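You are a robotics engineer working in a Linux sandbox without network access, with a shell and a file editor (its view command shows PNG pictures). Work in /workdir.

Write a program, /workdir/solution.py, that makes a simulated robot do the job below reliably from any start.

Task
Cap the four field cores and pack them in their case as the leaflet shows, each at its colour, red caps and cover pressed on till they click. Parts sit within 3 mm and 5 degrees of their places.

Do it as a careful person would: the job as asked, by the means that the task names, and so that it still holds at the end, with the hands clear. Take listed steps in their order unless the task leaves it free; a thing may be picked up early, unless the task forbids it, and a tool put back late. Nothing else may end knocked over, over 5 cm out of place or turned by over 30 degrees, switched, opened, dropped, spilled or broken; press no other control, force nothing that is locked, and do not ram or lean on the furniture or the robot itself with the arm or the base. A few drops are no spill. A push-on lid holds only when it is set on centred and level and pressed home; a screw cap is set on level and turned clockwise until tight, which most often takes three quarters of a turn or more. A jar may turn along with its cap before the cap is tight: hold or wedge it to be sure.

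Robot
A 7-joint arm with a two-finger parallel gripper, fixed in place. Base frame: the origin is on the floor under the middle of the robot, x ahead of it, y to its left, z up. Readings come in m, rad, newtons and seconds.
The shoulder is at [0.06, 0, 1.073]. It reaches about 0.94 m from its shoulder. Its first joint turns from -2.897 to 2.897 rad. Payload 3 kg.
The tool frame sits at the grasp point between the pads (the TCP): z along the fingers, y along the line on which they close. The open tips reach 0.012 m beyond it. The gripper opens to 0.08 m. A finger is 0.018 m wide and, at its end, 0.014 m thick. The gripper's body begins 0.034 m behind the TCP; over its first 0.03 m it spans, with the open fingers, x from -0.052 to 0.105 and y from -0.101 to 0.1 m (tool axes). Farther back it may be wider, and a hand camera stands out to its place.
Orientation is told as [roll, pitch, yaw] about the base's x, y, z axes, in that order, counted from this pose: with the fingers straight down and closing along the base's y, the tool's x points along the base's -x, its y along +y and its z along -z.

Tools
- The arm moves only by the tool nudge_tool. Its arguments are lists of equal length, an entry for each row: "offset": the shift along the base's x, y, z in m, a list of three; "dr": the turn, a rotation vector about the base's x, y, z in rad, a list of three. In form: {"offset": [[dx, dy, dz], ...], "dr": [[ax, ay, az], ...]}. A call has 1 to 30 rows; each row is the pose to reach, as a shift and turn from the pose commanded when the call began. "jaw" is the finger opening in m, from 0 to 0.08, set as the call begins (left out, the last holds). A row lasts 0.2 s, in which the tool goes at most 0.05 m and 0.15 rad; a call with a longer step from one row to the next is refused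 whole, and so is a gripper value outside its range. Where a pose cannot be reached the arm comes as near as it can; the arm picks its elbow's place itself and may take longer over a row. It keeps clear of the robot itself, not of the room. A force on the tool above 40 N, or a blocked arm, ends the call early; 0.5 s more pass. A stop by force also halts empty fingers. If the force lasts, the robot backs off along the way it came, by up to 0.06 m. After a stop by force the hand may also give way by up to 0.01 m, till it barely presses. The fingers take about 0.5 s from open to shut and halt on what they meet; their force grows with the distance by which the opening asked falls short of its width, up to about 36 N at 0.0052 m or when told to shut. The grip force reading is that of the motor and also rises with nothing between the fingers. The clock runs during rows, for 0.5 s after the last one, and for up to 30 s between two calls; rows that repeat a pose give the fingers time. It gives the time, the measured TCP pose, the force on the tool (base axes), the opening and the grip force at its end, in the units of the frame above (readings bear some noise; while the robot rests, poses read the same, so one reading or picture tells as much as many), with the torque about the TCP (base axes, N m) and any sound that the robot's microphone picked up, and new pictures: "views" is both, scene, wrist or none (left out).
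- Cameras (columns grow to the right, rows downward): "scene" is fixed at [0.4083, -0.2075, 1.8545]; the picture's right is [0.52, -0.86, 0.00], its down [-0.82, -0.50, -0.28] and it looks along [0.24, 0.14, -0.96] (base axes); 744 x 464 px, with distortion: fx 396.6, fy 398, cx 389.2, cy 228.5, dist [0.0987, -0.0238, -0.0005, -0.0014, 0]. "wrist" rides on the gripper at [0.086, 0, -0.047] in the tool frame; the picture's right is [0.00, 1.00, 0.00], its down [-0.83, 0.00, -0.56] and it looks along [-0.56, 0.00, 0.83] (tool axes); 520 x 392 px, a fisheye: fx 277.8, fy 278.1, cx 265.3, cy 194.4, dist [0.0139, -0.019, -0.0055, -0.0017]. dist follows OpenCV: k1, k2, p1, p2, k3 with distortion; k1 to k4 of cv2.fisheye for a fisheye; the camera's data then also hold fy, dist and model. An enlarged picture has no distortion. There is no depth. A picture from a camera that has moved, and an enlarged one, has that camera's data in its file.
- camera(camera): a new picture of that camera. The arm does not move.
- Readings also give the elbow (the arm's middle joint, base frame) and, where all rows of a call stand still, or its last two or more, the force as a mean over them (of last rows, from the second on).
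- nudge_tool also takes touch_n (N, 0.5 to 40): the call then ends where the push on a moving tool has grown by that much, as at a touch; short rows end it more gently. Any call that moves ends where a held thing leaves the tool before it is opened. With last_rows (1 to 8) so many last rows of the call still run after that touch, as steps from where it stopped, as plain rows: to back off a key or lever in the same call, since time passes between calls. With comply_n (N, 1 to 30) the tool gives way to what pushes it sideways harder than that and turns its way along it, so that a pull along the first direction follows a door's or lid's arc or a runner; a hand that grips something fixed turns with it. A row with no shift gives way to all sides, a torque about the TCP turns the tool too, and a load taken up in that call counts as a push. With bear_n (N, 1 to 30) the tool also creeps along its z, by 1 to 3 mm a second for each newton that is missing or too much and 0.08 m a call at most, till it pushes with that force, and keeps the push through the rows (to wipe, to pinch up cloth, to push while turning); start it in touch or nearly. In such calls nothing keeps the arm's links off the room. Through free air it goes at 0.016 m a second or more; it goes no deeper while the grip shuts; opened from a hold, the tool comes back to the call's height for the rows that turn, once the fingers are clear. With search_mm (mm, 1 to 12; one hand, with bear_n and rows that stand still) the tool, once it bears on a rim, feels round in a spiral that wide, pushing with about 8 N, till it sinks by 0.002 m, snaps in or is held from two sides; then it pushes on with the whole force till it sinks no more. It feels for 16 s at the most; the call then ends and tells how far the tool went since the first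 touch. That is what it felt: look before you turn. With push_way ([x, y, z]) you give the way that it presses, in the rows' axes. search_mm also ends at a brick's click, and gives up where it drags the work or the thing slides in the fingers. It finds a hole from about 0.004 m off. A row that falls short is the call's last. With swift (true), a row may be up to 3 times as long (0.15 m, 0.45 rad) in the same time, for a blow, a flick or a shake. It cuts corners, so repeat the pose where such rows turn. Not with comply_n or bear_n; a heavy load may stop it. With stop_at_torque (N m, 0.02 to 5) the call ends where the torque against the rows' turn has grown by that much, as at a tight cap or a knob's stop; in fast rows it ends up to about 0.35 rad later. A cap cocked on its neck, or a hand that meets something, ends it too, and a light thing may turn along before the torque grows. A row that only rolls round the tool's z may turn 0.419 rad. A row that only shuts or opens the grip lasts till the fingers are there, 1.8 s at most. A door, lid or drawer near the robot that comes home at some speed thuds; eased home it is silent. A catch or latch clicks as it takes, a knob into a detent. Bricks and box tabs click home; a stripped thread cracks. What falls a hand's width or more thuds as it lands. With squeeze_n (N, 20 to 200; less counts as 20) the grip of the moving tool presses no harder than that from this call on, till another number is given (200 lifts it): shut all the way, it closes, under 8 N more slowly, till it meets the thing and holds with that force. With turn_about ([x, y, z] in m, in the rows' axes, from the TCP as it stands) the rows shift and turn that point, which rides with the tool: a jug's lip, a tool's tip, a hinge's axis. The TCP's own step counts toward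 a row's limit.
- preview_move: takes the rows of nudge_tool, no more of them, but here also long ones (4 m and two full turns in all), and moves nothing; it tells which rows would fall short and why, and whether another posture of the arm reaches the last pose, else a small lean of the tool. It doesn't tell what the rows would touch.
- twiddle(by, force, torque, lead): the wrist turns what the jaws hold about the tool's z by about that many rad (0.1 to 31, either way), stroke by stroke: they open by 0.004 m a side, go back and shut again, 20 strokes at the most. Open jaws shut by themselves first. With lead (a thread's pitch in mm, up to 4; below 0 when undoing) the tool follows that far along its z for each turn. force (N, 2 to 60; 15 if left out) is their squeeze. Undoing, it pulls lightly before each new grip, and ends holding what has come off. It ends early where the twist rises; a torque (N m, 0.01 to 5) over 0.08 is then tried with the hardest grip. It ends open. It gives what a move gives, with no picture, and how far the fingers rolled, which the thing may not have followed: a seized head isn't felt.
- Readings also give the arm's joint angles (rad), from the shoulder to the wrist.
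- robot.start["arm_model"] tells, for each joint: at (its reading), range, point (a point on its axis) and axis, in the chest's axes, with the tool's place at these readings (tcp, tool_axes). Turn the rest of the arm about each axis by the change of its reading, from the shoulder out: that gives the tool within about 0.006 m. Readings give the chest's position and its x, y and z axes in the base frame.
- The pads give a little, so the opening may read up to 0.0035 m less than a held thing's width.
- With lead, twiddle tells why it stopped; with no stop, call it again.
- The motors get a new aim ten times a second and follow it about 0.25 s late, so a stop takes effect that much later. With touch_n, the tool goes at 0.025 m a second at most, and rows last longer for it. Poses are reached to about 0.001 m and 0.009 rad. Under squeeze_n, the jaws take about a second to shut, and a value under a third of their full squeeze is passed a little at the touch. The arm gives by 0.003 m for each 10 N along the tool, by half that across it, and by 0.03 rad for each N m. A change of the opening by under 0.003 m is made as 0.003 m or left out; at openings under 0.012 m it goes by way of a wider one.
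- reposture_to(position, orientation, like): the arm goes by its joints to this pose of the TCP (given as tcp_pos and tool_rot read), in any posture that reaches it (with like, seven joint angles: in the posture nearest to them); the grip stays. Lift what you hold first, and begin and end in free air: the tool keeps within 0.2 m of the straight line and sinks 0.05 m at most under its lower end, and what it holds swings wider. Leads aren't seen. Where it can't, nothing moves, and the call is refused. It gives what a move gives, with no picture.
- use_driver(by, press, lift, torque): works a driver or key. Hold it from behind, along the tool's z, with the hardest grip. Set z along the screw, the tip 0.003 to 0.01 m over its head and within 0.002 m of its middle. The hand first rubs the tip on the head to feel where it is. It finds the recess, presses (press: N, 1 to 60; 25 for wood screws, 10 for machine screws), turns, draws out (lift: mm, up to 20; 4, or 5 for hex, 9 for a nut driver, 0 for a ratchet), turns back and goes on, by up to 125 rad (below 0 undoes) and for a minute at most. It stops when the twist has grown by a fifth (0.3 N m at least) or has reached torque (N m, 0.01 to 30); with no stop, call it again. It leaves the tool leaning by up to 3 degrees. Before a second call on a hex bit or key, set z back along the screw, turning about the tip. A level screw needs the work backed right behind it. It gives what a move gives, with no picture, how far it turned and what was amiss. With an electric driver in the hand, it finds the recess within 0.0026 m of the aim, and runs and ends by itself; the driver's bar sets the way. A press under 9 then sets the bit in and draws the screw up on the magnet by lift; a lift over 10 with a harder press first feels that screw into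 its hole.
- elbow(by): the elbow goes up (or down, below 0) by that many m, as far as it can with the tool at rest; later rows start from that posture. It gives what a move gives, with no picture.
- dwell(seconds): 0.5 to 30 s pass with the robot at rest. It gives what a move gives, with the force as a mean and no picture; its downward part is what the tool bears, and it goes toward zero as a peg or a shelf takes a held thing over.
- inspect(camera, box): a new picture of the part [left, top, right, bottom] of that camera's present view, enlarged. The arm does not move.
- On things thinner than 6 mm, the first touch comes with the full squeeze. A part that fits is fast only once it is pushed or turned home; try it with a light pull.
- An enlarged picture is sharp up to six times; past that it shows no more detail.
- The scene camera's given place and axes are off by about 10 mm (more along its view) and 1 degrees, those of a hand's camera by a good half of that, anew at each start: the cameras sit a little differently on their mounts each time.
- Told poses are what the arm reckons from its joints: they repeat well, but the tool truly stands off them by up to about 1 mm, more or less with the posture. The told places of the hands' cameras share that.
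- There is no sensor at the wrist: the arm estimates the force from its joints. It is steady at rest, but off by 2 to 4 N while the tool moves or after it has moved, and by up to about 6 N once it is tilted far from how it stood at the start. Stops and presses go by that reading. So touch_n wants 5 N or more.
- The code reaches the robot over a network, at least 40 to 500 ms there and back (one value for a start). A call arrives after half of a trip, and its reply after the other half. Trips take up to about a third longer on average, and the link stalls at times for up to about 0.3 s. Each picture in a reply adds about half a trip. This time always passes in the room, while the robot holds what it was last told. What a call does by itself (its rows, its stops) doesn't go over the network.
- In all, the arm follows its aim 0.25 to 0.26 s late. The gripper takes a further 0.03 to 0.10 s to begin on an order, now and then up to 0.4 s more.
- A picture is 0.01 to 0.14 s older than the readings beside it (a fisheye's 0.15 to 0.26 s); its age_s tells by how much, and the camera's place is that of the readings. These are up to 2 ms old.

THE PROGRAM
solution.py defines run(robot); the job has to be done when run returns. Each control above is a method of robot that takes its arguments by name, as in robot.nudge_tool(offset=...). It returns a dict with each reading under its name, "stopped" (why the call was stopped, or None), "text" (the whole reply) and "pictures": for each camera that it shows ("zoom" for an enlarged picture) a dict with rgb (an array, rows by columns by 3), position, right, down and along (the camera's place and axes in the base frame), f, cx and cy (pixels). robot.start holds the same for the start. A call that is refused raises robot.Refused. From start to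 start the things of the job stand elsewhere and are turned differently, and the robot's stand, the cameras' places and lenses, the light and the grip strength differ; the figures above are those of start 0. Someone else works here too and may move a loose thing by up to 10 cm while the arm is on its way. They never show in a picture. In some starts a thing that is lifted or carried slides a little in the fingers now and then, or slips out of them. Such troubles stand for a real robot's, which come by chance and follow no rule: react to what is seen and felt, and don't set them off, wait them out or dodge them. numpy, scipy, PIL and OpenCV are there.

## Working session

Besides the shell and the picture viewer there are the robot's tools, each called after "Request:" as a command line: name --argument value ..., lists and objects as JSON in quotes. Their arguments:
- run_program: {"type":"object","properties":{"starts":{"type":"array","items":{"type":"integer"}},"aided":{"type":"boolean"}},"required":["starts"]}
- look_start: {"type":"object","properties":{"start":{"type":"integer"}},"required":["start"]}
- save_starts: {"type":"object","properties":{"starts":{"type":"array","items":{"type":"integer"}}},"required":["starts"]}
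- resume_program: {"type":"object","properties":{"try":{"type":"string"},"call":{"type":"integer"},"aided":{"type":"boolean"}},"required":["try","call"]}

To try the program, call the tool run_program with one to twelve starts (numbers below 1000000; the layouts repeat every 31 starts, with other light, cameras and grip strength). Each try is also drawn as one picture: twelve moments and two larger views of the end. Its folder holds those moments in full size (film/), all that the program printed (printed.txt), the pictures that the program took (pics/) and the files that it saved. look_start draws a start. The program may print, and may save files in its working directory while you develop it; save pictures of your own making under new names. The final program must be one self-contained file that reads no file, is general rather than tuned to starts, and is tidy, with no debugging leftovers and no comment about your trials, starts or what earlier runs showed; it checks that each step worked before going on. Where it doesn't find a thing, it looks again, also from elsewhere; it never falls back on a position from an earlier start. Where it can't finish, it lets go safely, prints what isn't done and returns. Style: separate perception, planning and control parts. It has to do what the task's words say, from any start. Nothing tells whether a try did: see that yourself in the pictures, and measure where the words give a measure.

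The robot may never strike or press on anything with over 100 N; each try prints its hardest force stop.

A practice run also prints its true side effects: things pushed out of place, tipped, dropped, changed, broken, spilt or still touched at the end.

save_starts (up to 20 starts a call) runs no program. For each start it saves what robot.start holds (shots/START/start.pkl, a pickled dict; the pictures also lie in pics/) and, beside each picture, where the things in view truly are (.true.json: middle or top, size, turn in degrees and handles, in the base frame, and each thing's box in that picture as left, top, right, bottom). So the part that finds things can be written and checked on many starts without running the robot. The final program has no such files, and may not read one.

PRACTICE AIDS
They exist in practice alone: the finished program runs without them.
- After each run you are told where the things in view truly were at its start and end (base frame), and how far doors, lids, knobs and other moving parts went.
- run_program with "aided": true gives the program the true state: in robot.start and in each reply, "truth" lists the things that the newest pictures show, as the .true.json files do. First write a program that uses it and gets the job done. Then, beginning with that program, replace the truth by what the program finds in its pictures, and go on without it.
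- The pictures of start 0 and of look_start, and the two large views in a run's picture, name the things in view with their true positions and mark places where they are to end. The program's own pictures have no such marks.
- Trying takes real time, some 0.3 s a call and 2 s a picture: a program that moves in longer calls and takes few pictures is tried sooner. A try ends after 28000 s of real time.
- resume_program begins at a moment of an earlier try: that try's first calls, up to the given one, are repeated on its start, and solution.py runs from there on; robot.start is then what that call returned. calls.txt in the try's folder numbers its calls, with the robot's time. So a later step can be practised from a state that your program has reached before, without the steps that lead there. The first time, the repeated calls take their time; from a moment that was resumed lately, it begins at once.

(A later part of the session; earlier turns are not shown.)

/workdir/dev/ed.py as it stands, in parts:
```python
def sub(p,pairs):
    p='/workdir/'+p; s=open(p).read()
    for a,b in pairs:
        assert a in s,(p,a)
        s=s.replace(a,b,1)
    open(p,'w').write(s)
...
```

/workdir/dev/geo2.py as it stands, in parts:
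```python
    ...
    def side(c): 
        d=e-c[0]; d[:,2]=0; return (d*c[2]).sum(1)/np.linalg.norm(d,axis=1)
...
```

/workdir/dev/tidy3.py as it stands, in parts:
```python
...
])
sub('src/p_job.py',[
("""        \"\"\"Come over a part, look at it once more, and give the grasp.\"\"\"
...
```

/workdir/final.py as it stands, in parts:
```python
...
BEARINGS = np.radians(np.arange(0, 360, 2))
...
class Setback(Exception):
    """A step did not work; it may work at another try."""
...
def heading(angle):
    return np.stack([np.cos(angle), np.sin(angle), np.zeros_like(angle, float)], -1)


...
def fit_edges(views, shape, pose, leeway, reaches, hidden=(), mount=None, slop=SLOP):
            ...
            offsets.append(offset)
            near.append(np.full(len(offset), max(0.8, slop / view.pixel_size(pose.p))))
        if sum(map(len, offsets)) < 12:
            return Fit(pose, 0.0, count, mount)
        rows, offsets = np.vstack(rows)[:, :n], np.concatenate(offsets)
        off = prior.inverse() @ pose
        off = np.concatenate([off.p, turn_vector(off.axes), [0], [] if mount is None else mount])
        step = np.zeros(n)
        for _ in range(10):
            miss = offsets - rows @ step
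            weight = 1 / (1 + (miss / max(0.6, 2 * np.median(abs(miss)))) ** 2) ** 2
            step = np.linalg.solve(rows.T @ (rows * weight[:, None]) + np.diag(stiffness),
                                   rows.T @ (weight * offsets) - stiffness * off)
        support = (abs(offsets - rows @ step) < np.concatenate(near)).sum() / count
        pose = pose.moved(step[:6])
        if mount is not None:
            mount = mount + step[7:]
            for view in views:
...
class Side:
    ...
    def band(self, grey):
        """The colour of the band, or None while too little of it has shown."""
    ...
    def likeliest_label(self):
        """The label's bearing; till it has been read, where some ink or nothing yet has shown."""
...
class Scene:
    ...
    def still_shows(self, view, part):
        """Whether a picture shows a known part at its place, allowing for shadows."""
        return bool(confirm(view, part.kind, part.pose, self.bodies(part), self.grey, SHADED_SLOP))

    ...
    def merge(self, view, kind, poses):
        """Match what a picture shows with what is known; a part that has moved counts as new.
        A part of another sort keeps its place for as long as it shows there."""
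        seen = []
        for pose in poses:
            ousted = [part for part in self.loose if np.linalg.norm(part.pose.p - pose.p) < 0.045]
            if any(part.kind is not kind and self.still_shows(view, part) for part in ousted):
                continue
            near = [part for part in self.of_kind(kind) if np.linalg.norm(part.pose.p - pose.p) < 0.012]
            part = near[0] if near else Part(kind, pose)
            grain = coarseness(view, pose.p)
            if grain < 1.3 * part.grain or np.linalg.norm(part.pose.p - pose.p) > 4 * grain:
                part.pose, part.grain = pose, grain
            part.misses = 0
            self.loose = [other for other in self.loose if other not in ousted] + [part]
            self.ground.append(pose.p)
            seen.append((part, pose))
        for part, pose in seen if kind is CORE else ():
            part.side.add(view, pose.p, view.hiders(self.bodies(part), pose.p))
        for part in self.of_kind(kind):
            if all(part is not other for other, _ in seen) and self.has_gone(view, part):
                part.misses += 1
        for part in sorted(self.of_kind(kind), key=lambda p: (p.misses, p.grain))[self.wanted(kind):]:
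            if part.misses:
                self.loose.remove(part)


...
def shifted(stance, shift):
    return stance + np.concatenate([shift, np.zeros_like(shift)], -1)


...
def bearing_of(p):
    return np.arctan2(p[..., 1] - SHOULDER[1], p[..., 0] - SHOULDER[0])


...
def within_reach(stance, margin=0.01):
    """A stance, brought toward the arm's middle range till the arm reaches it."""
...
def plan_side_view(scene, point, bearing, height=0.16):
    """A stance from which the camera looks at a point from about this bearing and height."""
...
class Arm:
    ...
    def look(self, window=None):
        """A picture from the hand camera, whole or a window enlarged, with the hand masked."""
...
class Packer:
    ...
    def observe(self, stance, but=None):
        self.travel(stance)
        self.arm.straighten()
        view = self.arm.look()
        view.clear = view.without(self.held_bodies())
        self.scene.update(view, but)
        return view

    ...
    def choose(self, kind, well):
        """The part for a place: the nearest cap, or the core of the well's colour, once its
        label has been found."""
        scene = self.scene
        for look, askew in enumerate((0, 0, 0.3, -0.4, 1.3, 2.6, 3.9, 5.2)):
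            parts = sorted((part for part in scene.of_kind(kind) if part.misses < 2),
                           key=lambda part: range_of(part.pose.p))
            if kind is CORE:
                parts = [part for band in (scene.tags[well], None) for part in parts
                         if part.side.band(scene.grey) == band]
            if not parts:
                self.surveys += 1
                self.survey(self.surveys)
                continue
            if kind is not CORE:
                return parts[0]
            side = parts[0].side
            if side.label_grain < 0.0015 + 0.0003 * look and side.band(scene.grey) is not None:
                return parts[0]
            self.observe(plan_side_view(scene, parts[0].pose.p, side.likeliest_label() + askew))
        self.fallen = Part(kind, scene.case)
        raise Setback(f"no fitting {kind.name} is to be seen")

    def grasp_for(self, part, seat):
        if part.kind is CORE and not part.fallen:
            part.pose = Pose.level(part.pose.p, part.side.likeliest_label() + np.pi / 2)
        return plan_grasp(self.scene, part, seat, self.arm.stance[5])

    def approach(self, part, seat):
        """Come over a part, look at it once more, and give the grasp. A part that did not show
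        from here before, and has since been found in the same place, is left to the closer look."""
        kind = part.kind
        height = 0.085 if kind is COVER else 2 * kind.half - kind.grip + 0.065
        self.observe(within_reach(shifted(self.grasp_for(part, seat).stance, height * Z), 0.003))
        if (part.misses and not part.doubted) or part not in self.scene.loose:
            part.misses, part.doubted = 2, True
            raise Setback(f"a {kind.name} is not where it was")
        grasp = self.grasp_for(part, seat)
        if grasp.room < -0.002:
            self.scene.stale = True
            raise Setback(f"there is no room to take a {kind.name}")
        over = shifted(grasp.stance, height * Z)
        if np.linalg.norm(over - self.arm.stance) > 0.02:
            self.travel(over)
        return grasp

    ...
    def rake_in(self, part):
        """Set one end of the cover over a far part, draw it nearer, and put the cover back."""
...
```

```bash
cd /workdir; f=runs/045_start11/notes.txt; n=$(grep -n "SETBACK a core is not" $f | head -1 | cut -d: -f1); m=$(grep -n "SETBACK no fitting" $f | head -1 | cut -d: -f1); echo $n $m; sed -n "$((n-8)),$((m+70))p" $f | grep -v "^route\|^case\|nudge\|^#[0-9]* t" | cut -c1-170 | head -130
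```

```text
516 699
face core [0.3864 0.3844 0.7651] 0.3453 0.1025
confirm core [0.3188 0.3298 0.7651] 0.208 0.185
confirm core [0.3551 0.2148 0.7651] 0.2561 0.2826
confirm core [0.4177 0.2307 0.7651] 0.1646 0.22
confirm core [0.456  0.3538 0.7651] 0.1098 0.2103
confirm core [0.2912 0.1627 0.7651] 0.3423 0.2462
letter -0.2492 0.3068
confirm core [0.4139 0.3204 0.7651] 0. 0.052
SETBACK a core is not where it was
label [0.2228 0.4554 0.7651] None -0.1389 0.003
best look [ 0.2676  0.4492  0.8781 -0.     -0.      3.0027] 0.02
#117 camera pic 29 
confirm cover [0.2822 0.3681 0.8261] 0.4 0.376
confirm cover [0.2316 0.3409 0.8261] 0.6203 0.5979
confirm cover [0.2759 0.4218 0.8261] 0.3021 0.3608
confirm cover [0.2365 0.4548 0.8261] 0.2927 0.1077
confirm cover [0.2258 0.5077 0.8261] 0.2597 0.1932
confirm core [0.1761 0.4722 0.7651] 0.3476 0.3121
confirm core [0.2222 0.4552 0.7651] 0.8841 0.9213
face core [0.2222 0.4552 0.7651] 0.3387 0.1122
confirm core [0.2477 0.314  0.7651] 0.1829 0.3577
confirm core [0.2929 0.3557 0.7651] 0.1707 0.2925
confirm core [0.2033 0.2974 0.7651] 0.2378 0.208
confirm core [0.131  0.303  0.7651] 0.3455 0.2366
confirm core [0.2412 0.4075 0.7651] 0.1951 0.2224
confirm core [0.172  0.6642 0.7651] 0.1532 0.1406
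confirm core [0.2181 0.7105 0.7651] 0.1407 0.1364
confirm core [0.2212 0.387  0.7651] 0.1829 0.2351
confirm core [0.2729 0.4608 0.7651] 0.0976 0.1677
letter -0.0969 0.9374
label [0.2222 0.4552 0.7651] None -0.0969 0.0012
best look [ 0.2672  0.4508  0.8781 -0.     -0.      3.0447] 0.02
#119 camera pic 30 
confirm cover [0.2832 0.3727 0.8261] 0.4067 0.4343
confirm cover [0.2363 0.3455 0.8261] 0.3333 0.5028
confirm cover [0.2269 0.4703 0.8261] 0.175 0.1357
confirm cover [0.2768 0.4208 0.8261] 0.2604 0.3596
confirm cover [0.1855 0.2808 0.8261] 0.2118 0.2074
confirm core [0.1756 0.4736 0.7651] 0.311 0.3138
confirm core [0.2225 0.4552 0.7651] 0.872 0.9097
face core [0.2225 0.4552 0.7651] 0.338 0.124
confirm core [0.2647 0.3323 0.7651] 0.2012 0.3231
confirm core [0.2919 0.3588 0.7651] 0.1768 0.3021
confirm core [0.201  0.3033 0.7651] 0.2073 0.2323
confirm core [0.1593 0.3027 0.7651] 0.1908 0.231
confirm core [0.2416 0.4091 0.7651] 0.2134 0.218
confirm core [0.2196 0.3888 0.7651] 0.2195 0.2179
confirm core [0.2114 0.7045 0.7651] 0.1304 0.1256
confirm core [0.1641 0.6572 0.7651] 0.1322 0.1374
confirm core [0.328  0.4244 0.7651] 0. 0.0793
confirm core [0.2727 0.4623 0.7651] 0.122 0.1627
letter -0.0909 0.9362
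label [0.2225 0.4552 0.7651] None -0.0969 0.0012
best look [ 0.2668  0.4643  0.8781  0.     -0.      3.3447] 0.02
#121 camera pic 31 
confirm cover [0.2631 0.3833 0.8261] 0.4719 0.5695
confirm cover [0.2374 0.4799 0.8261] 0.2697 0.3536
confirm cover [0.1964 0.5026 0.8261] 0.2174 0.0546
confirm cover [0.2661 0.3368 0.8261] 0.4253 0.4911
confirm cover [0.271  0.4495 0.8261] 0.2347 0.2623
confirm core [0.1716 0.4892 0.7651] 0.2866 0.3042
confirm core [0.283  0.3777 0.7651] 0.2012 0.2104
confirm core [0.2223 0.455  0.7651] 0.8598 0.9315
face core [0.2223 0.455  0.7651] 0.3423 0.1313
confirm core [0.2515 0.3578 0.7651] 0.1951 0.3906
confirm core [0.3772 0.4106 0.7651] 0.7241 0.8837
face core [0.3772 0.4106 0.7651] 0.3543 0.094
confirm core [0.2007 0.3164 0.7651] 0.2832 0.2771
confirm core [0.1259 0.6298 0.7651] 0.1324 0.1355
confirm core [0.2271 0.2649 0.7651] 0.1829 0.2099
confirm core [0.2248 0.226  0.7651] 0.1859 0.164
confirm core [0.3393 0.3218 0.7651] 0.1311 0.1484
confirm core [0.1757 0.6795 0.7651] 0.1525 0.1511
confirm core [0.2711 0.4621 0.7651] 0.122 0.107
confirm core [0.229  0.4349 0.7651] 0.2561 0.2619
confirm core [0.206  0.4058 0.7651] 0.189 0.3189
confirm core [0.2386 0.221  0.7651] 0.187 0.2102
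letter -0.1005 0.9156
letter 2.886 0.3531
label [0.3772 0.4106 0.7651] None 0.0349 inf
best look [ 0.4194  0.3945  0.8781 -0.     -0.      2.7765] 0.02
#123 camera pic 32 
confirm cover [0.3864 0.2737 0.8261] 0.4133 0.3445
confirm cover [0.3855 0.3378 0.8261] 0.2574 0.2827
confirm cover [0.4531 0.3914 0.8261] 0.2667 0.3299
confirm cover [0.3925 0.3707 0.8261] 0.1758 0.0923
confirm core [0.3768 0.4108 0.7651] 0.878 0.7994
face core [0.3768 0.4108 0.7651] 0.3464 0.08
confirm core [0.3883 0.2824 0.7651] 0.1829 0.2558
confirm core [0.3027 0.3672 0.7651] 0.2252 0.1662
confirm core [0.292  0.4261 0.7651] 0.3333 0.3574
confirm core [0.3503 0.2598 0.7651] 0.25 0.4551
confirm core [0.3512 0.3194 0.7651] 0.2256 0.188
confirm core [0.2796 0.1982 0.7651] 0.3491 0.2025
confirm core [0.4435 0.2274 0.7651] 0.0877 0.1457
letter 0.4099 0.4292
label [0.3772 0.4106 0.7651] 3 3.6652 inf
best look [ 0.3885  0.3668  0.8781 -0.     -0.      1.8236] 0.02
#125 camera pic 33 
confirm cover [0.2996 0.3458 0.8261] 0.5495 0.5028
confirm cover [0.2698 0.3584 0.8261] 0.5804 0.5787
confirm cover [0.413  0.3437 0.8261] 0.2258 0.3453
confirm cover [0.4715 0.3692 0.8261] 0.1443 0.2988
confirm cover [0.4731 0.3998 0.8261] 0.1235 0.1746
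confirm core [0.3773 0.411  0.7651] 0.811 0.8469
face core [0.3773 0.411  0.7651] 0.3382 0.1155
confirm core [0.266  0.4195 0.7651] 0.2481 0.3804
confirm core [0.2812 0.3356 0.7651] 0.1829 0.166
confirm core [0.1676 0.4198 0.7651] 0.2134 0.2814
confirm core [0.4286 0.3731 0.7651] 0.122 0.1791
confirm core [0.4977 0.3036 0.7651] 0.1455 0.1886
confirm core [0.2176 0.3912 0.7651] 0.3232 0.1834
confirm core [0.2752 0.2581 0.7651] 0.2812 0.1951
letter -1.3369 0.562
label [0.3772 0.4106 0.7651] 3 4.119 inf
best look [ 0.4181  0.4297  0.8781  0.     -0.      3.5774] 0.02
#127 camera pic 34 
confirm cover [0.3716 0.4027 0.8261] 0.4405 0.4089
confirm cover [0.3388 0.4482 0.8261] 0.0877 0.1921
confirm cover [0.4066 0.4219 0.8261] 0.1818 0.1179
confirm cover [0.5079 0.4158 0.8261] 0.1829 0.2527
confirm core [0.3771 0.4104 0.7651] 0.8049 0.8785
face core [0.3771 0.4104 0.7651] 0.3524 0.1083
confirm core [0.3605 0.3364 0.7651] 0.2073 0.353
confirm core [0.2815 0.4151 0.7651] 0.2583 0.4087
confirm core [0.2984 0.4487 0.7651] 0.1707 0.181
confirm core [0.4625 0.236  0.7651] 0.1223 0.1243
confirm core [0.4071 0.2918 0.7651] 0.1143 0.1292
confirm core [0.4266 0.2726 0.7651] 0.1402 0.1279
letter 0.1994 0.4777
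```

```bash
cd /workdir; f=runs/045_start11/notes.txt; grep -n "SETBACK\|^label\|^letter\|^best look\|camera pic\|^face core\|^took" $f | awk -F: '$1>470' | cut -c1-110 | head -120 | tr '\n' '|' | sed 's/|/ | /g' | fold -w 4000; echo; f=runs/045_start26/notes.txt; grep -n "stopped" $f | grep -v "as much as was asked" | cut -c1-330
```

```text
472:#111 camera pic 27  | 480:face core [0.4118 0.3182 0.7651] 0.3357 0.1184 | 493:letter -2.0161 0.9441 | 494:label [0.4118 0.3182 0.7651] 3 -2.0161 0.0012 | 500:#114 camera pic 28  | 508:face core [0.3864 0.3844 0.7651] 0.3453 0.1025 | 514:letter -0.2492 0.3068 | 516:SETBACK a core is not where it was | 517:label [0.2228 0.4554 0.7651] None -0.1389 0.003 | 518:best look [ 0.2676  0.4492  0.8781 -0.     -0.      3.0027] 0.02 | 522:#117 camera pic 29  | 531:face core [0.2222 0.4552 0.7651] 0.3387 0.1122 | 541:letter -0.0969 0.9374 | 542:label [0.2222 0.4552 0.7651] None -0.0969 0.0012 | 543:best look [ 0.2672  0.4508  0.8781 -0.     -0.      3.0447] 0.02 | 546:#119 camera pic 30  | 555:face core [0.2225 0.4552 0.7651] 0.338 0.124 | 566:letter -0.0909 0.9362 | 567:label [0.2225 0.4552 0.7651] None -0.0969 0.0012 | 568:best look [ 0.2668  0.4643  0.8781  0.     -0.      3.3447] 0.02 | 571:#121 camera pic 31  | 581:face core [0.2223 0.455  0.7651] 0.3423 0.1313 | 584:face core [0.3772 0.4106 0.7651] 0.3543 0.094 | 595:letter -0.1005 0.9156 | 596:letter 2.886 0.3531 | 597:label [0.3772 0.4106 0.7651] None 0.0349 inf | 598:best look [ 0.4194  0.3945  0.8781 -0.     -0.      2.7765] 0.02 | 601:#123 camera pic 32  | 608:face core [0.3768 0.4108 0.7651] 0.3464 0.08 | 616:letter 0.4099 0.4292 | 617:label [0.3772 0.4106 0.7651] 3 3.6652 inf | 618:best look [ 0.3885  0.3668  0.8781 -0.     -0.      1.8236] 0.02 | 621:#125 camera pic 33  | 629:face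 core [0.3773 0.411  0.7651] 0.3382 0.1155 | 637:letter -1.3369 0.562 | 638:label [0.3772 0.4106 0.7651] 3 4.119 inf | 639:best look [ 0.4181  0.4297  0.8781  0.     -0.      3.5774] 0.02 | 642:#127 camera pic 34  | 649:face core [0.3771 0.4104 0.7651] 0.3524 0.1083 | 656:letter 0.1994 0.4777 | 657:label [0.3772 0.4106 0.7651] 3 4.119 inf | 658:best look [ 0.3356  0.4564  0.8781  0.     -0.      4.4774] 0.02 | 661:#129 camera pic 35  | 668:face core [0.3776 0.4106 0.7651] 0.3383 0.1244 | 672:face core [0.2232 0.4552 0.7651] 0.35 0.1043 | 678:letter 2.8664 0.2736 | 679:letter -0.0326 0.6163 | 680:label [0.3772 0.4106 0.7651] 3 4.119 inf | 681:best look [ 0.3322  0.4154  0.8781  0.      0.     -0.1058] 0.02 | 686:#133 camera pic 36  | 692:face core [0.3776 0.4106 0.7651] 0.3402 0.1219 | 698:letter 4.1562 0.7482 | 699:SETBACK no fitting core is to be seen | 700:SETBACK a core is astray | 701:best look [ 0.6028  0.4052  0.8981  0.     -0.      3.9416] 0.02 | 707:#138 camera pic 37  | 712:best look [ 0.5214  0.3453  0.8981  0.      0.     -0.0416] 0.02 | 718:#143 camera pic 38  | 724:best look [ 0.6119  0.2883  0.8981 -0.     -0.      2.0584] 0.02 | 727:#145 camera pic 39  | 740:best look [ 0.5483  0.4596  0.9681  0.      0.     -0.9416] 0.02 | 745:#149 camera pic 40  | 748:best look [ 0.5146  0.2453  0.9681 -0.      0.      0.9584] 0.02 | 751:#151 camera pic 41  | 764:best look [ 0.7016  0.3328  0.9681 -0.     -0.      3.0584] 0.02 | 767:#153 camera pic 42  | 780:best look [ 0.522   0.3514  0.8981  0.      0.     -0.1416] 0.02 | 785:#157 camera pic 43  | 791:best look [ 0.6063  0.2857  0.8981 -0.     -0.      1.9584] 0.02 | 794:#159 camera pic 44  | 801:best look [ 0.6205  0.3916  0.8981  0.     -0.      4.0584] 0.02 | 804:#161 camera pic 45  | 815:best look [ 0.4355  0.172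   1.0981 -0.      0.      0.8584] 0.02 | 820:#165 camera pic 46  | 830:best look [ 0.7828  0.2379  1.0981 -0.     -0.      2.6584] 0.02 | 833:#167 camera pic 47  | 842:best look [ 0.4898  0.5507  1.0981  0.      0.     -0.8748] 0.02 | 846:#170 camera pic 48  | 856:best look [ 0.6005  0.2836  0.8981 -0.     -0.      1.8584] 0.02 | 861:#174 camera pic 49  | 869:best look [ 0.6252  0.3876  0.8981  0.     -0.      3.9584] 0.02 | 872:#176 camera pic 50  | 877:best look [ 0.5229  0.3564  0.8981  0.      0.     -0.2248] 0.02 | 882:#180 camera pic 51  | 895:label [0.3772 0.4106 0.7651] 3 4.1562 0.0021 | 896:best look [ 0.3533  0.3722  0.8781 -0.      0.      1.0146] 0.02 | 900:#183 camera pic 52  | 908:face core [0.3778 0.4112 0.7651] 0.
328 0.1312 | 910:face core [0.2224 0.4563 0.7651] 0.3307 0.0933 | 918:letter -2.1175 0.9392 | 919:letter -0.0778 0.9123 | 920:label [0.3772 0.4106 0.7651] 3 -2.1175 0.0012 | 926:#186 camera pic 53  | 934:face core [0.3768 0.4106 0.7651] 0.3532 0.1198 | 941:letter -0.8191 0.3052 | 948:took [-0.0001  0.      0.0128] 0.0531 | 974:label [0.6871 0.0228 0.7651] 2 5.6898 inf | 975:best look [ 0.7246 -0.0025  0.8781 -0.     -0.      2.5482] 0.02 | 979:#207 camera pic 57  | 987:face core [0.687  0.0218 0.7651] 0.2259 0.1499 | 1002:letter -1.1438 0.4702 | 1009:label [0.687  0.0218 0.7651] 2 3.9095 inf | 1010:best look [ 0.6545 -0.0096  0.8781 -0.      0.      0.7679] 0.02 | 1014:#210 camera pic 58  | 1020:face core [0.6874 0.0221 0.7651] 0.2099 0.1314 | 1024:face core [0.6053 0.113  0.7651] 0.4127 0.1274 | 1038:letter -2.4549 0.9294 | 1039:letter -1.0246 0.5149 | 1044:label [0.6874 0.0221 0.7651] 2 -2.4549 0.0013 | 1050:#213 camera pic 59  | 1055:face core [0.6866 0.0219 0.7651] 0.2393 0.1995 | 1066:letter -1.2431 0.5785 | 1079:took [-0.0004  0.0002  0.0131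] 0.0531 | 1105:label [0.6054 0.1129 0.7651] 1 4.0143 inf | 1106:best look [ 0.5763  0.0782  0.8781 -0.      0.      0.8727] 0.02 | 1110:#234 camera pic 63  | 1118:face core [0.6054 0.1129 0.7651] 0.396 0.1327 | 1129:letter -2.2502 0.941 | 1134:label [0.6054 0.1129 0.7651] 1 -2.2502 0.0012 | 1140:#237 camera pic 64  | 
482:#118 t261 4 {} -> [0.5032 0.7216 0.8218] [ 0.    -0.349  0.698] w 0.0392 F [ 0.  1. -2.] q [ 1.1   1.2  -0.12  0.91 -0.02  0.71  0.39]  stopped in row 4: the held thing left the tool; the commanded pose is now the measured one 
1028:#274 t591 8 {'bear_n': 24} -> [0.6668 0.3325 0.8091] [0.    0.003 2.349] w 0.058 F [-2. -1. -1.] q [ 0.32  0.79  0.21  1.6  -0.22  0.76 -1.72] snap stopped in row 8: the force on the tool passed its limit at 40 N (the readings are from after the stop); the commanded pose is now the measured one 
1061:#287 t613 4 {} -> [0.7342 0.233  0.8152] [0.002 0.002 2.36 ] w 0.0346 F [-0.  0. -2.] q [ 0.16  0.85  0.22  1.49 -0.22  0.83 -1.91]  stopped in row 4: the held thing left the tool; the commanded pose is now the measured one 
```

```bash
cd /workdir; sed -n '95,168p' src/d_parts.py
```

```text
    """The pose of the leaflet, which stands somewhere behind the case, or None. It takes pictures
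    from several sides to tell its lower edge from other straight edges."""
    poses = case.moved(grid(spread(0.24, 0.012), 0.26 + spread(0.156, 0.012), [-DECK_HEIGHT],
                            [0], [0], spread(0.45, 0.05)))
    return fit_leaflet(views, poses[contrast(views, leaflet_shape, poses, 0.008, thin=2).argmax()])


def find_letter(view, middle, mask):
    """The bearing of an upright core's label, going by the F on it, and how coarsely the picture
    shows that; None if it does not show."""
    def sheet(bearings, heights):
        return np.meshgrid(np.arange(*bearings, np.radians(0.5)), np.arange(*heights, 0.0005))

    bearing, height = sheet(LETTER_BEARINGS, (-0.0105, 0.0095))
    letter = np.float32(np.any([(bearing > a) & (bearing < b) & (height > low) & (height < high)
                                for a, b, low, high in LETTER_STROKES], 0))
    sight = view.camera.p - middle
    bearing, height = sheet(np.arctan2(sight[1], sight[0]) + np.array([-1.15, 1.15]), (-0.013, 0.012))
    pixels = view.project(middle + CORE.radius * heading(bearing) + height[..., None] * Z)
    dark = -np.log(view.read(view.smooth, pixels).max(2) + 10)
    match = cv2.matchTemplate(dark, cv2.GaussianBlur(letter, (0, 0), 2), cv2.TM_CCOEFF_NORMED)
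    hidden = cv2.matchTemplate(np.float32(~view.shows(pixels, mask)), np.ones_like(letter), cv2.TM_CCORR)
    _, score, _, (column, _) = cv2.minMaxLoc(np.where(hidden < 20, match, 0))
    label = bearing[0, column] - LETTER_BEARINGS[0]
    note("letter", label, score) #D
    return (label, side_grain(view, middle, label + np.mean(LETTER_BEARINGS))) if score > 0.72 else None


def side_grain(view, middle, bearings):
    """How much of a core's side one pixel spans at these bearings."""
    points = middle + CORE.radius * heading(bearings)
    facing = (unit(view.camera.p - points) * heading(bearings)).sum(-1)
    return np.where(facing > 0.3, view.pixel_size(points) / np.maximum(facing, 0.3), np.inf)


class Side:
    """What the pictures have shown of a core's side, in one column for each bearing."""
    HEIGHTS = np.linspace(-0.01, 0.009, 15)

    def __init__(self):
        self.colours = np.zeros((len(self.HEIGHTS), len(BEARINGS), 3))
        self.grain = np.full(len(BEARINGS), np.inf)
        self.label, self.label_grain = None, np.inf

    def add(self, view, middle, hidden):
        mask, grain = view.without(hidden), side_grain(view, middle, BEARINGS)
        pixels = view.project(middle + CORE.radius * heading(BEARINGS) + self.HEIGHTS[:, None, None] * Z)
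        better = (grain < np.minimum(self.grain, 0.004)) & view.shows(pixels, mask).all(0)
        self.colours[:, better] = view.read(view.smooth, pixels)[:, better]
        self.grain[better] = grain[better]
        letter = find_letter(view, middle, mask)
        if letter and letter[1] < self.label_grain:
            self.label, self.label_grain = letter

    def band(self, grey):
        """The colour of the band, or None while too little of it has shown."""
        columns = chroma(np.median(self.colours, 0))[np.isfinite(self.grain)] - grey
        nearest = np.linalg.norm(columns[:, None] - BANDS, axis=2).argmin(1)
        votes = np.bincount(nearest, minlength=len(BANDS))
        if votes[:WHITE].max() >= 12:
            return int(votes[:WHITE].argmax())
        return WHITE if votes[WHITE] > 55 else None

    def likeliest_label(self):
        """The label's bearing; till it has been read, where some ink or nothing yet has shown."""
        if self.label is not None:
            return self.label
        value = self.colours.max(2) + 10
        ink = np.clip((1 - value.min(0) / value.max(0) - 0.14) / 0.2, 0, 1)
        apart = abs(wrap(BEARINGS[:, None] - BEARINGS))
        cost = (abs(ink - (apart < TEXT_HALF_ANGLE)) * (self.grain < 0.003)).sum(1)
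        likely = cost < cost.min() + 1.5
        return BEARINGS[(likely * (np.maximum(1 - apart, 0) @ likely)).argmax()]
```

```bash
cd /workdir/dev && python - <<'E'
from ed import *
sub('src/d_parts.py',[
('''        self.label, self.label_grain = None, np.inf

''','''        self.label, self.label_grain = None, np.inf
        self.looks = 0          # pictures that were taken for its sake

'''),
('''        return BEARINGS[(likely * (np.maximum(1 - apart, 0) @ likely)).argmax()]
''','''        return BEARINGS[(likely * (np.maximum(1 - apart, 0) @ likely)).argmax()]

    def label_is_read(self):
        """Whether the label has shown finely enough; after several looks a coarser one will do."""
        return self.label_grain < 0.0015 + 0.0003 * self.looks

    def next_look(self):
        """From which bearing to look next: at the label, or beside it once that has been read,
        and then farther and farther round."""
        askew = (0, 0, 0.3, -0.4, 1.3, 2.6, 3.9, 5.2)[self.looks % 8] + 1.5 * self.label_is_read()
        self.looks += 1
        return self.likeliest_label() + askew
''')])
sub('src/p_job.py',[
('''        for look, askew in enumerate((0, 0, 0.3, -0.4, 1.3, 2.6, 3.9, 5.2)):
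''','''        for _ in range(10):
'''),
('''            if side.label_grain < 0.0015 + 0.0003 * look and side.band(scene.grey) is not None:
''','''            if side.label_is_read() and side.band(scene.grey) is not None:
'''),
('side.likeliest_label() + askew))','side.next_look()))')])
E
cd .. && ./build.sh; python dev/lint.py; cp final.py solution.py; sed -n '/def choose/,/def grasp_for/p;/def make_room/,/def take/p' final.py
```

```text
unused def run
    def choose(self, kind, well):
        """The part for a place: the nearest cap, or the core of the well's colour, once its
        label has been found."""
        scene = self.scene
        for _ in range(10):
            parts = sorted((part for part in scene.of_kind(kind) if part.misses < 2),
                           key=lambda part: range_of(part.pose.p))
            if kind is CORE:
                parts = [part for band in (scene.tags[well], None) for part in parts
                         if part.side.band(scene.grey) == band]
            if not parts:
                self.surveys += 1
                self.survey(self.surveys)
                continue
            if kind is not CORE:
                return parts[0]
            side = parts[0].side
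            if side.label_is_read() and side.band(scene.grey) is not None:
                return parts[0]
            self.observe(plan_side_view(scene, parts[0].pose.p, side.next_look()))
        self.fallen = Part(kind, scene.case)
        raise Setback(f"no fitting {kind.name} is to be seen")

    def grasp_for(self, part, seat):
    def make_room(self, part):
        """If a loose thing keeps the hand from a part, set that thing aside. If the part is too
        far off, draw it nearer."""
        space = self.grasp_for(part, None).room
        if space >= TIGHT:
            return
        other, keep_out = find_blocker(self.scene, part, self.arm.stance[5])
        if other:
            self.take(other, self.approach(other, None))
            self.park(keep_out)
        elif space < -0.002 and part.kind is not COVER and range_of(part.pose.p) > FAR:
            self.rake_in(part)
            raise Setback(f"a {part.kind.name} was out of reach")

    def rake_in(self, part):
        """Set one end of the cover over a far part, draw it nearer, and put the cover back."""
        arm, scene = self.arm, self.scene
        inward = bearing_of(part.pose.p) + np.pi
        self.observe(plan_side_view(scene, part.pose.p + 0.07 * heading(inward), inward))
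        if part.misses or part not in scene.loose:
            part.misses = 2
            raise Setback(f"a {part.kind.name} is not where it was")
        cover = self.choose(COVER, None)
        self.approach(cover, None)
        grasp = raking_grasp(scene, cover)
        start, shift = plan_stroke(scene, part, cover, grasp)
        self.travel(shifted(grasp.stance, 0.085 * Z))
        self.take(cover, grasp)
        back = shifted(arm.aim, 0.014 * Z)
        self.travel(shifted(start, 0.065 * Z))
        arm.feel_toward(shifted(start, 0.003 * Z), 0.004, 7)
        if arm.stance[2] < start[2] + 0.006:
            arm.feel_toward(shifted(arm.aim, shift), 0.005, 10)
            pocket = arm.hand.p + (RAKE_BEHIND + RAKE_AHEAD + 0.012) * heading(start[5])
            part.pose, part.grain = Pose(np.array([*pocket[:2], part.pose.p[2]]), part.pose.axes), np.inf
        arm.rise(0.065)
        self.travel(back)
        self.set_down(0.016)

    def take(self, part, grasp):
```

```bash
cd /workdir/dev && python - <<'E'
from ed import *
sub('src/d_parts.py',[
('''        A part of another sort keeps its place for as long as it shows there."""''',
 '''        A fallen part keeps its place, and so does one of another sort while it shows there."""'''),
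('''            if any(part.kind is not kind and self.still_shows(view, part) for part in ousted):
''','''            if any(p.fallen or (p.kind is not kind and self.still_shows(view, p)) for p in ousted):
''')])
sub('src/p_job.py',[
('''    def approach(self, part, seat):
        """Come over a part, look at it once more, and give the grasp. A part that did not show
        from here before, and has since been found in the same place, is left to the closer look."""
''','''    def check_place(self, part, stance):
        """Look whether a part is still there. One that did not show before, and has since been
        found in the same place, is taken to be there."""
        self.observe(stance)
        if (part.misses and not part.doubted) or part not in self.scene.loose:
            part.misses, part.doubted = 2, True
            raise Setback(f"a {part.kind.name} is not where it was")

    def approach(self, part, seat):
        """Come over a part, look at it once more, and give the grasp."""
'''),
('''        self.observe(within_reach(shifted(self.grasp_for(part, seat).stance, height * Z), 0.003))
        if (part.misses and not part.doubted) or part not in self.scene.loose:
            part.misses, part.doubted = 2, True
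            raise Setback(f"a {kind.name} is not where it was")
''','''        over = shifted(self.grasp_for(part, seat).stance, height * Z)
        self.check_place(part, within_reach(over, 0.003))
'''),
('''            self.rake_in(part)
            raise Setback(f"a {part.kind.name} was out of reach")
''','''            inward = bearing_of(part.pose.p) + np.pi
            short_of_it = part.pose.p + 0.07 * heading(inward)
            self.check_place(part, plan_side_view(self.scene, short_of_it, inward))
            if self.grasp_for(part, None).room < -0.002:
                self.rake_in(part)
                raise Setback(f"a {part.kind.name} was out of reach")
'''),
('''        inward = bearing_of(part.pose.p) + np.pi
        self.observe(plan_side_view(scene, part.pose.p + 0.07 * heading(inward), inward))
        if part.misses or part not in scene.loose:
            part.misses = 2
            raise Setback(f"a {part.kind.name} is not where it was")
''',''),
])
E
cd .. && ./build.sh; python dev/lint.py; cp final.py solution.py; sed -n '/def check_place/,/def take/p' final.py
```

```text
unused def run
    def check_place(self, part, stance):
        """Look whether a part is still there. One that did not show before, and has since been
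        found in the same place, is taken to be there."""
        self.observe(stance)
        if (part.misses and not part.doubted) or part not in self.scene.loose:
            part.misses, part.doubted = 2, True
            raise Setback(f"a {part.kind.name} is not where it was")

    def approach(self, part, seat):
        """Come over a part, look at it once more, and give the grasp."""
        kind = part.kind
        height = 0.085 if kind is COVER else 2 * kind.half - kind.grip + 0.065
        over = shifted(self.grasp_for(part, seat).stance, height * Z)
        self.check_place(part, within_reach(over, 0.003))
        grasp = self.grasp_for(part, seat)
        if grasp.room < -0.002:
            self.scene.stale = True
            raise Setback(f"there is no room to take a {kind.name}")
        over = shifted(grasp.stance, height * Z)
        if np.linalg.norm(over - self.arm.stance) > 0.02:
            self.travel(over)
        return grasp

    def make_room(self, part):
        """If a loose thing keeps the hand from a part, set that thing aside. If the part is too
        far off, draw it nearer."""
        space = self.grasp_for(part, None).room
        if space >= TIGHT:
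            return
        other, keep_out = find_blocker(self.scene, part, self.arm.stance[5])
        if other:
            self.take(other, self.approach(other, None))
            self.park(keep_out)
        elif space < -0.002 and part.kind is not COVER and range_of(part.pose.p) > FAR:
            inward = bearing_of(part.pose.p) + np.pi
            short_of_it = part.pose.p + 0.07 * heading(inward)
            self.check_place(part, plan_side_view(self.scene, short_of_it, inward))
            if self.grasp_for(part, None).room < -0.002:
                self.rake_in(part)
                raise Setback(f"a {part.kind.name} was out of reach")

    def rake_in(self, part):
        """Set one end of the cover over a far part, draw it nearer, and put the cover back."""
        arm, scene = self.arm, self.scene
        cover = self.choose(COVER, None)
        self.approach(cover, None)
        grasp = raking_grasp(scene, cover)
        start, shift = plan_stroke(scene, part, cover, grasp)
        self.travel(shifted(grasp.stance, 0.085 * Z))
        self.take(cover, grasp)
        back = shifted(arm.aim, 0.014 * Z)
        self.travel(shifted(start, 0.065 * Z))
        arm.feel_toward(shifted(start, 0.003 * Z), 0.004, 7)
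        if arm.stance[2] < start[2] + 0.006:
            arm.feel_toward(shifted(arm.aim, shift), 0.005, 10)
            pocket = arm.hand.p + (RAKE_BEHIND + RAKE_AHEAD + 0.012) * heading(start[5])
            part.pose, part.grain = Pose(np.array([*pocket[:2], part.pose.p[2]]), part.pose.axes), np.inf
        arm.rise(0.065)
        self.travel(back)
        self.set_down(0.016)

    def take(self, part, grasp):
```

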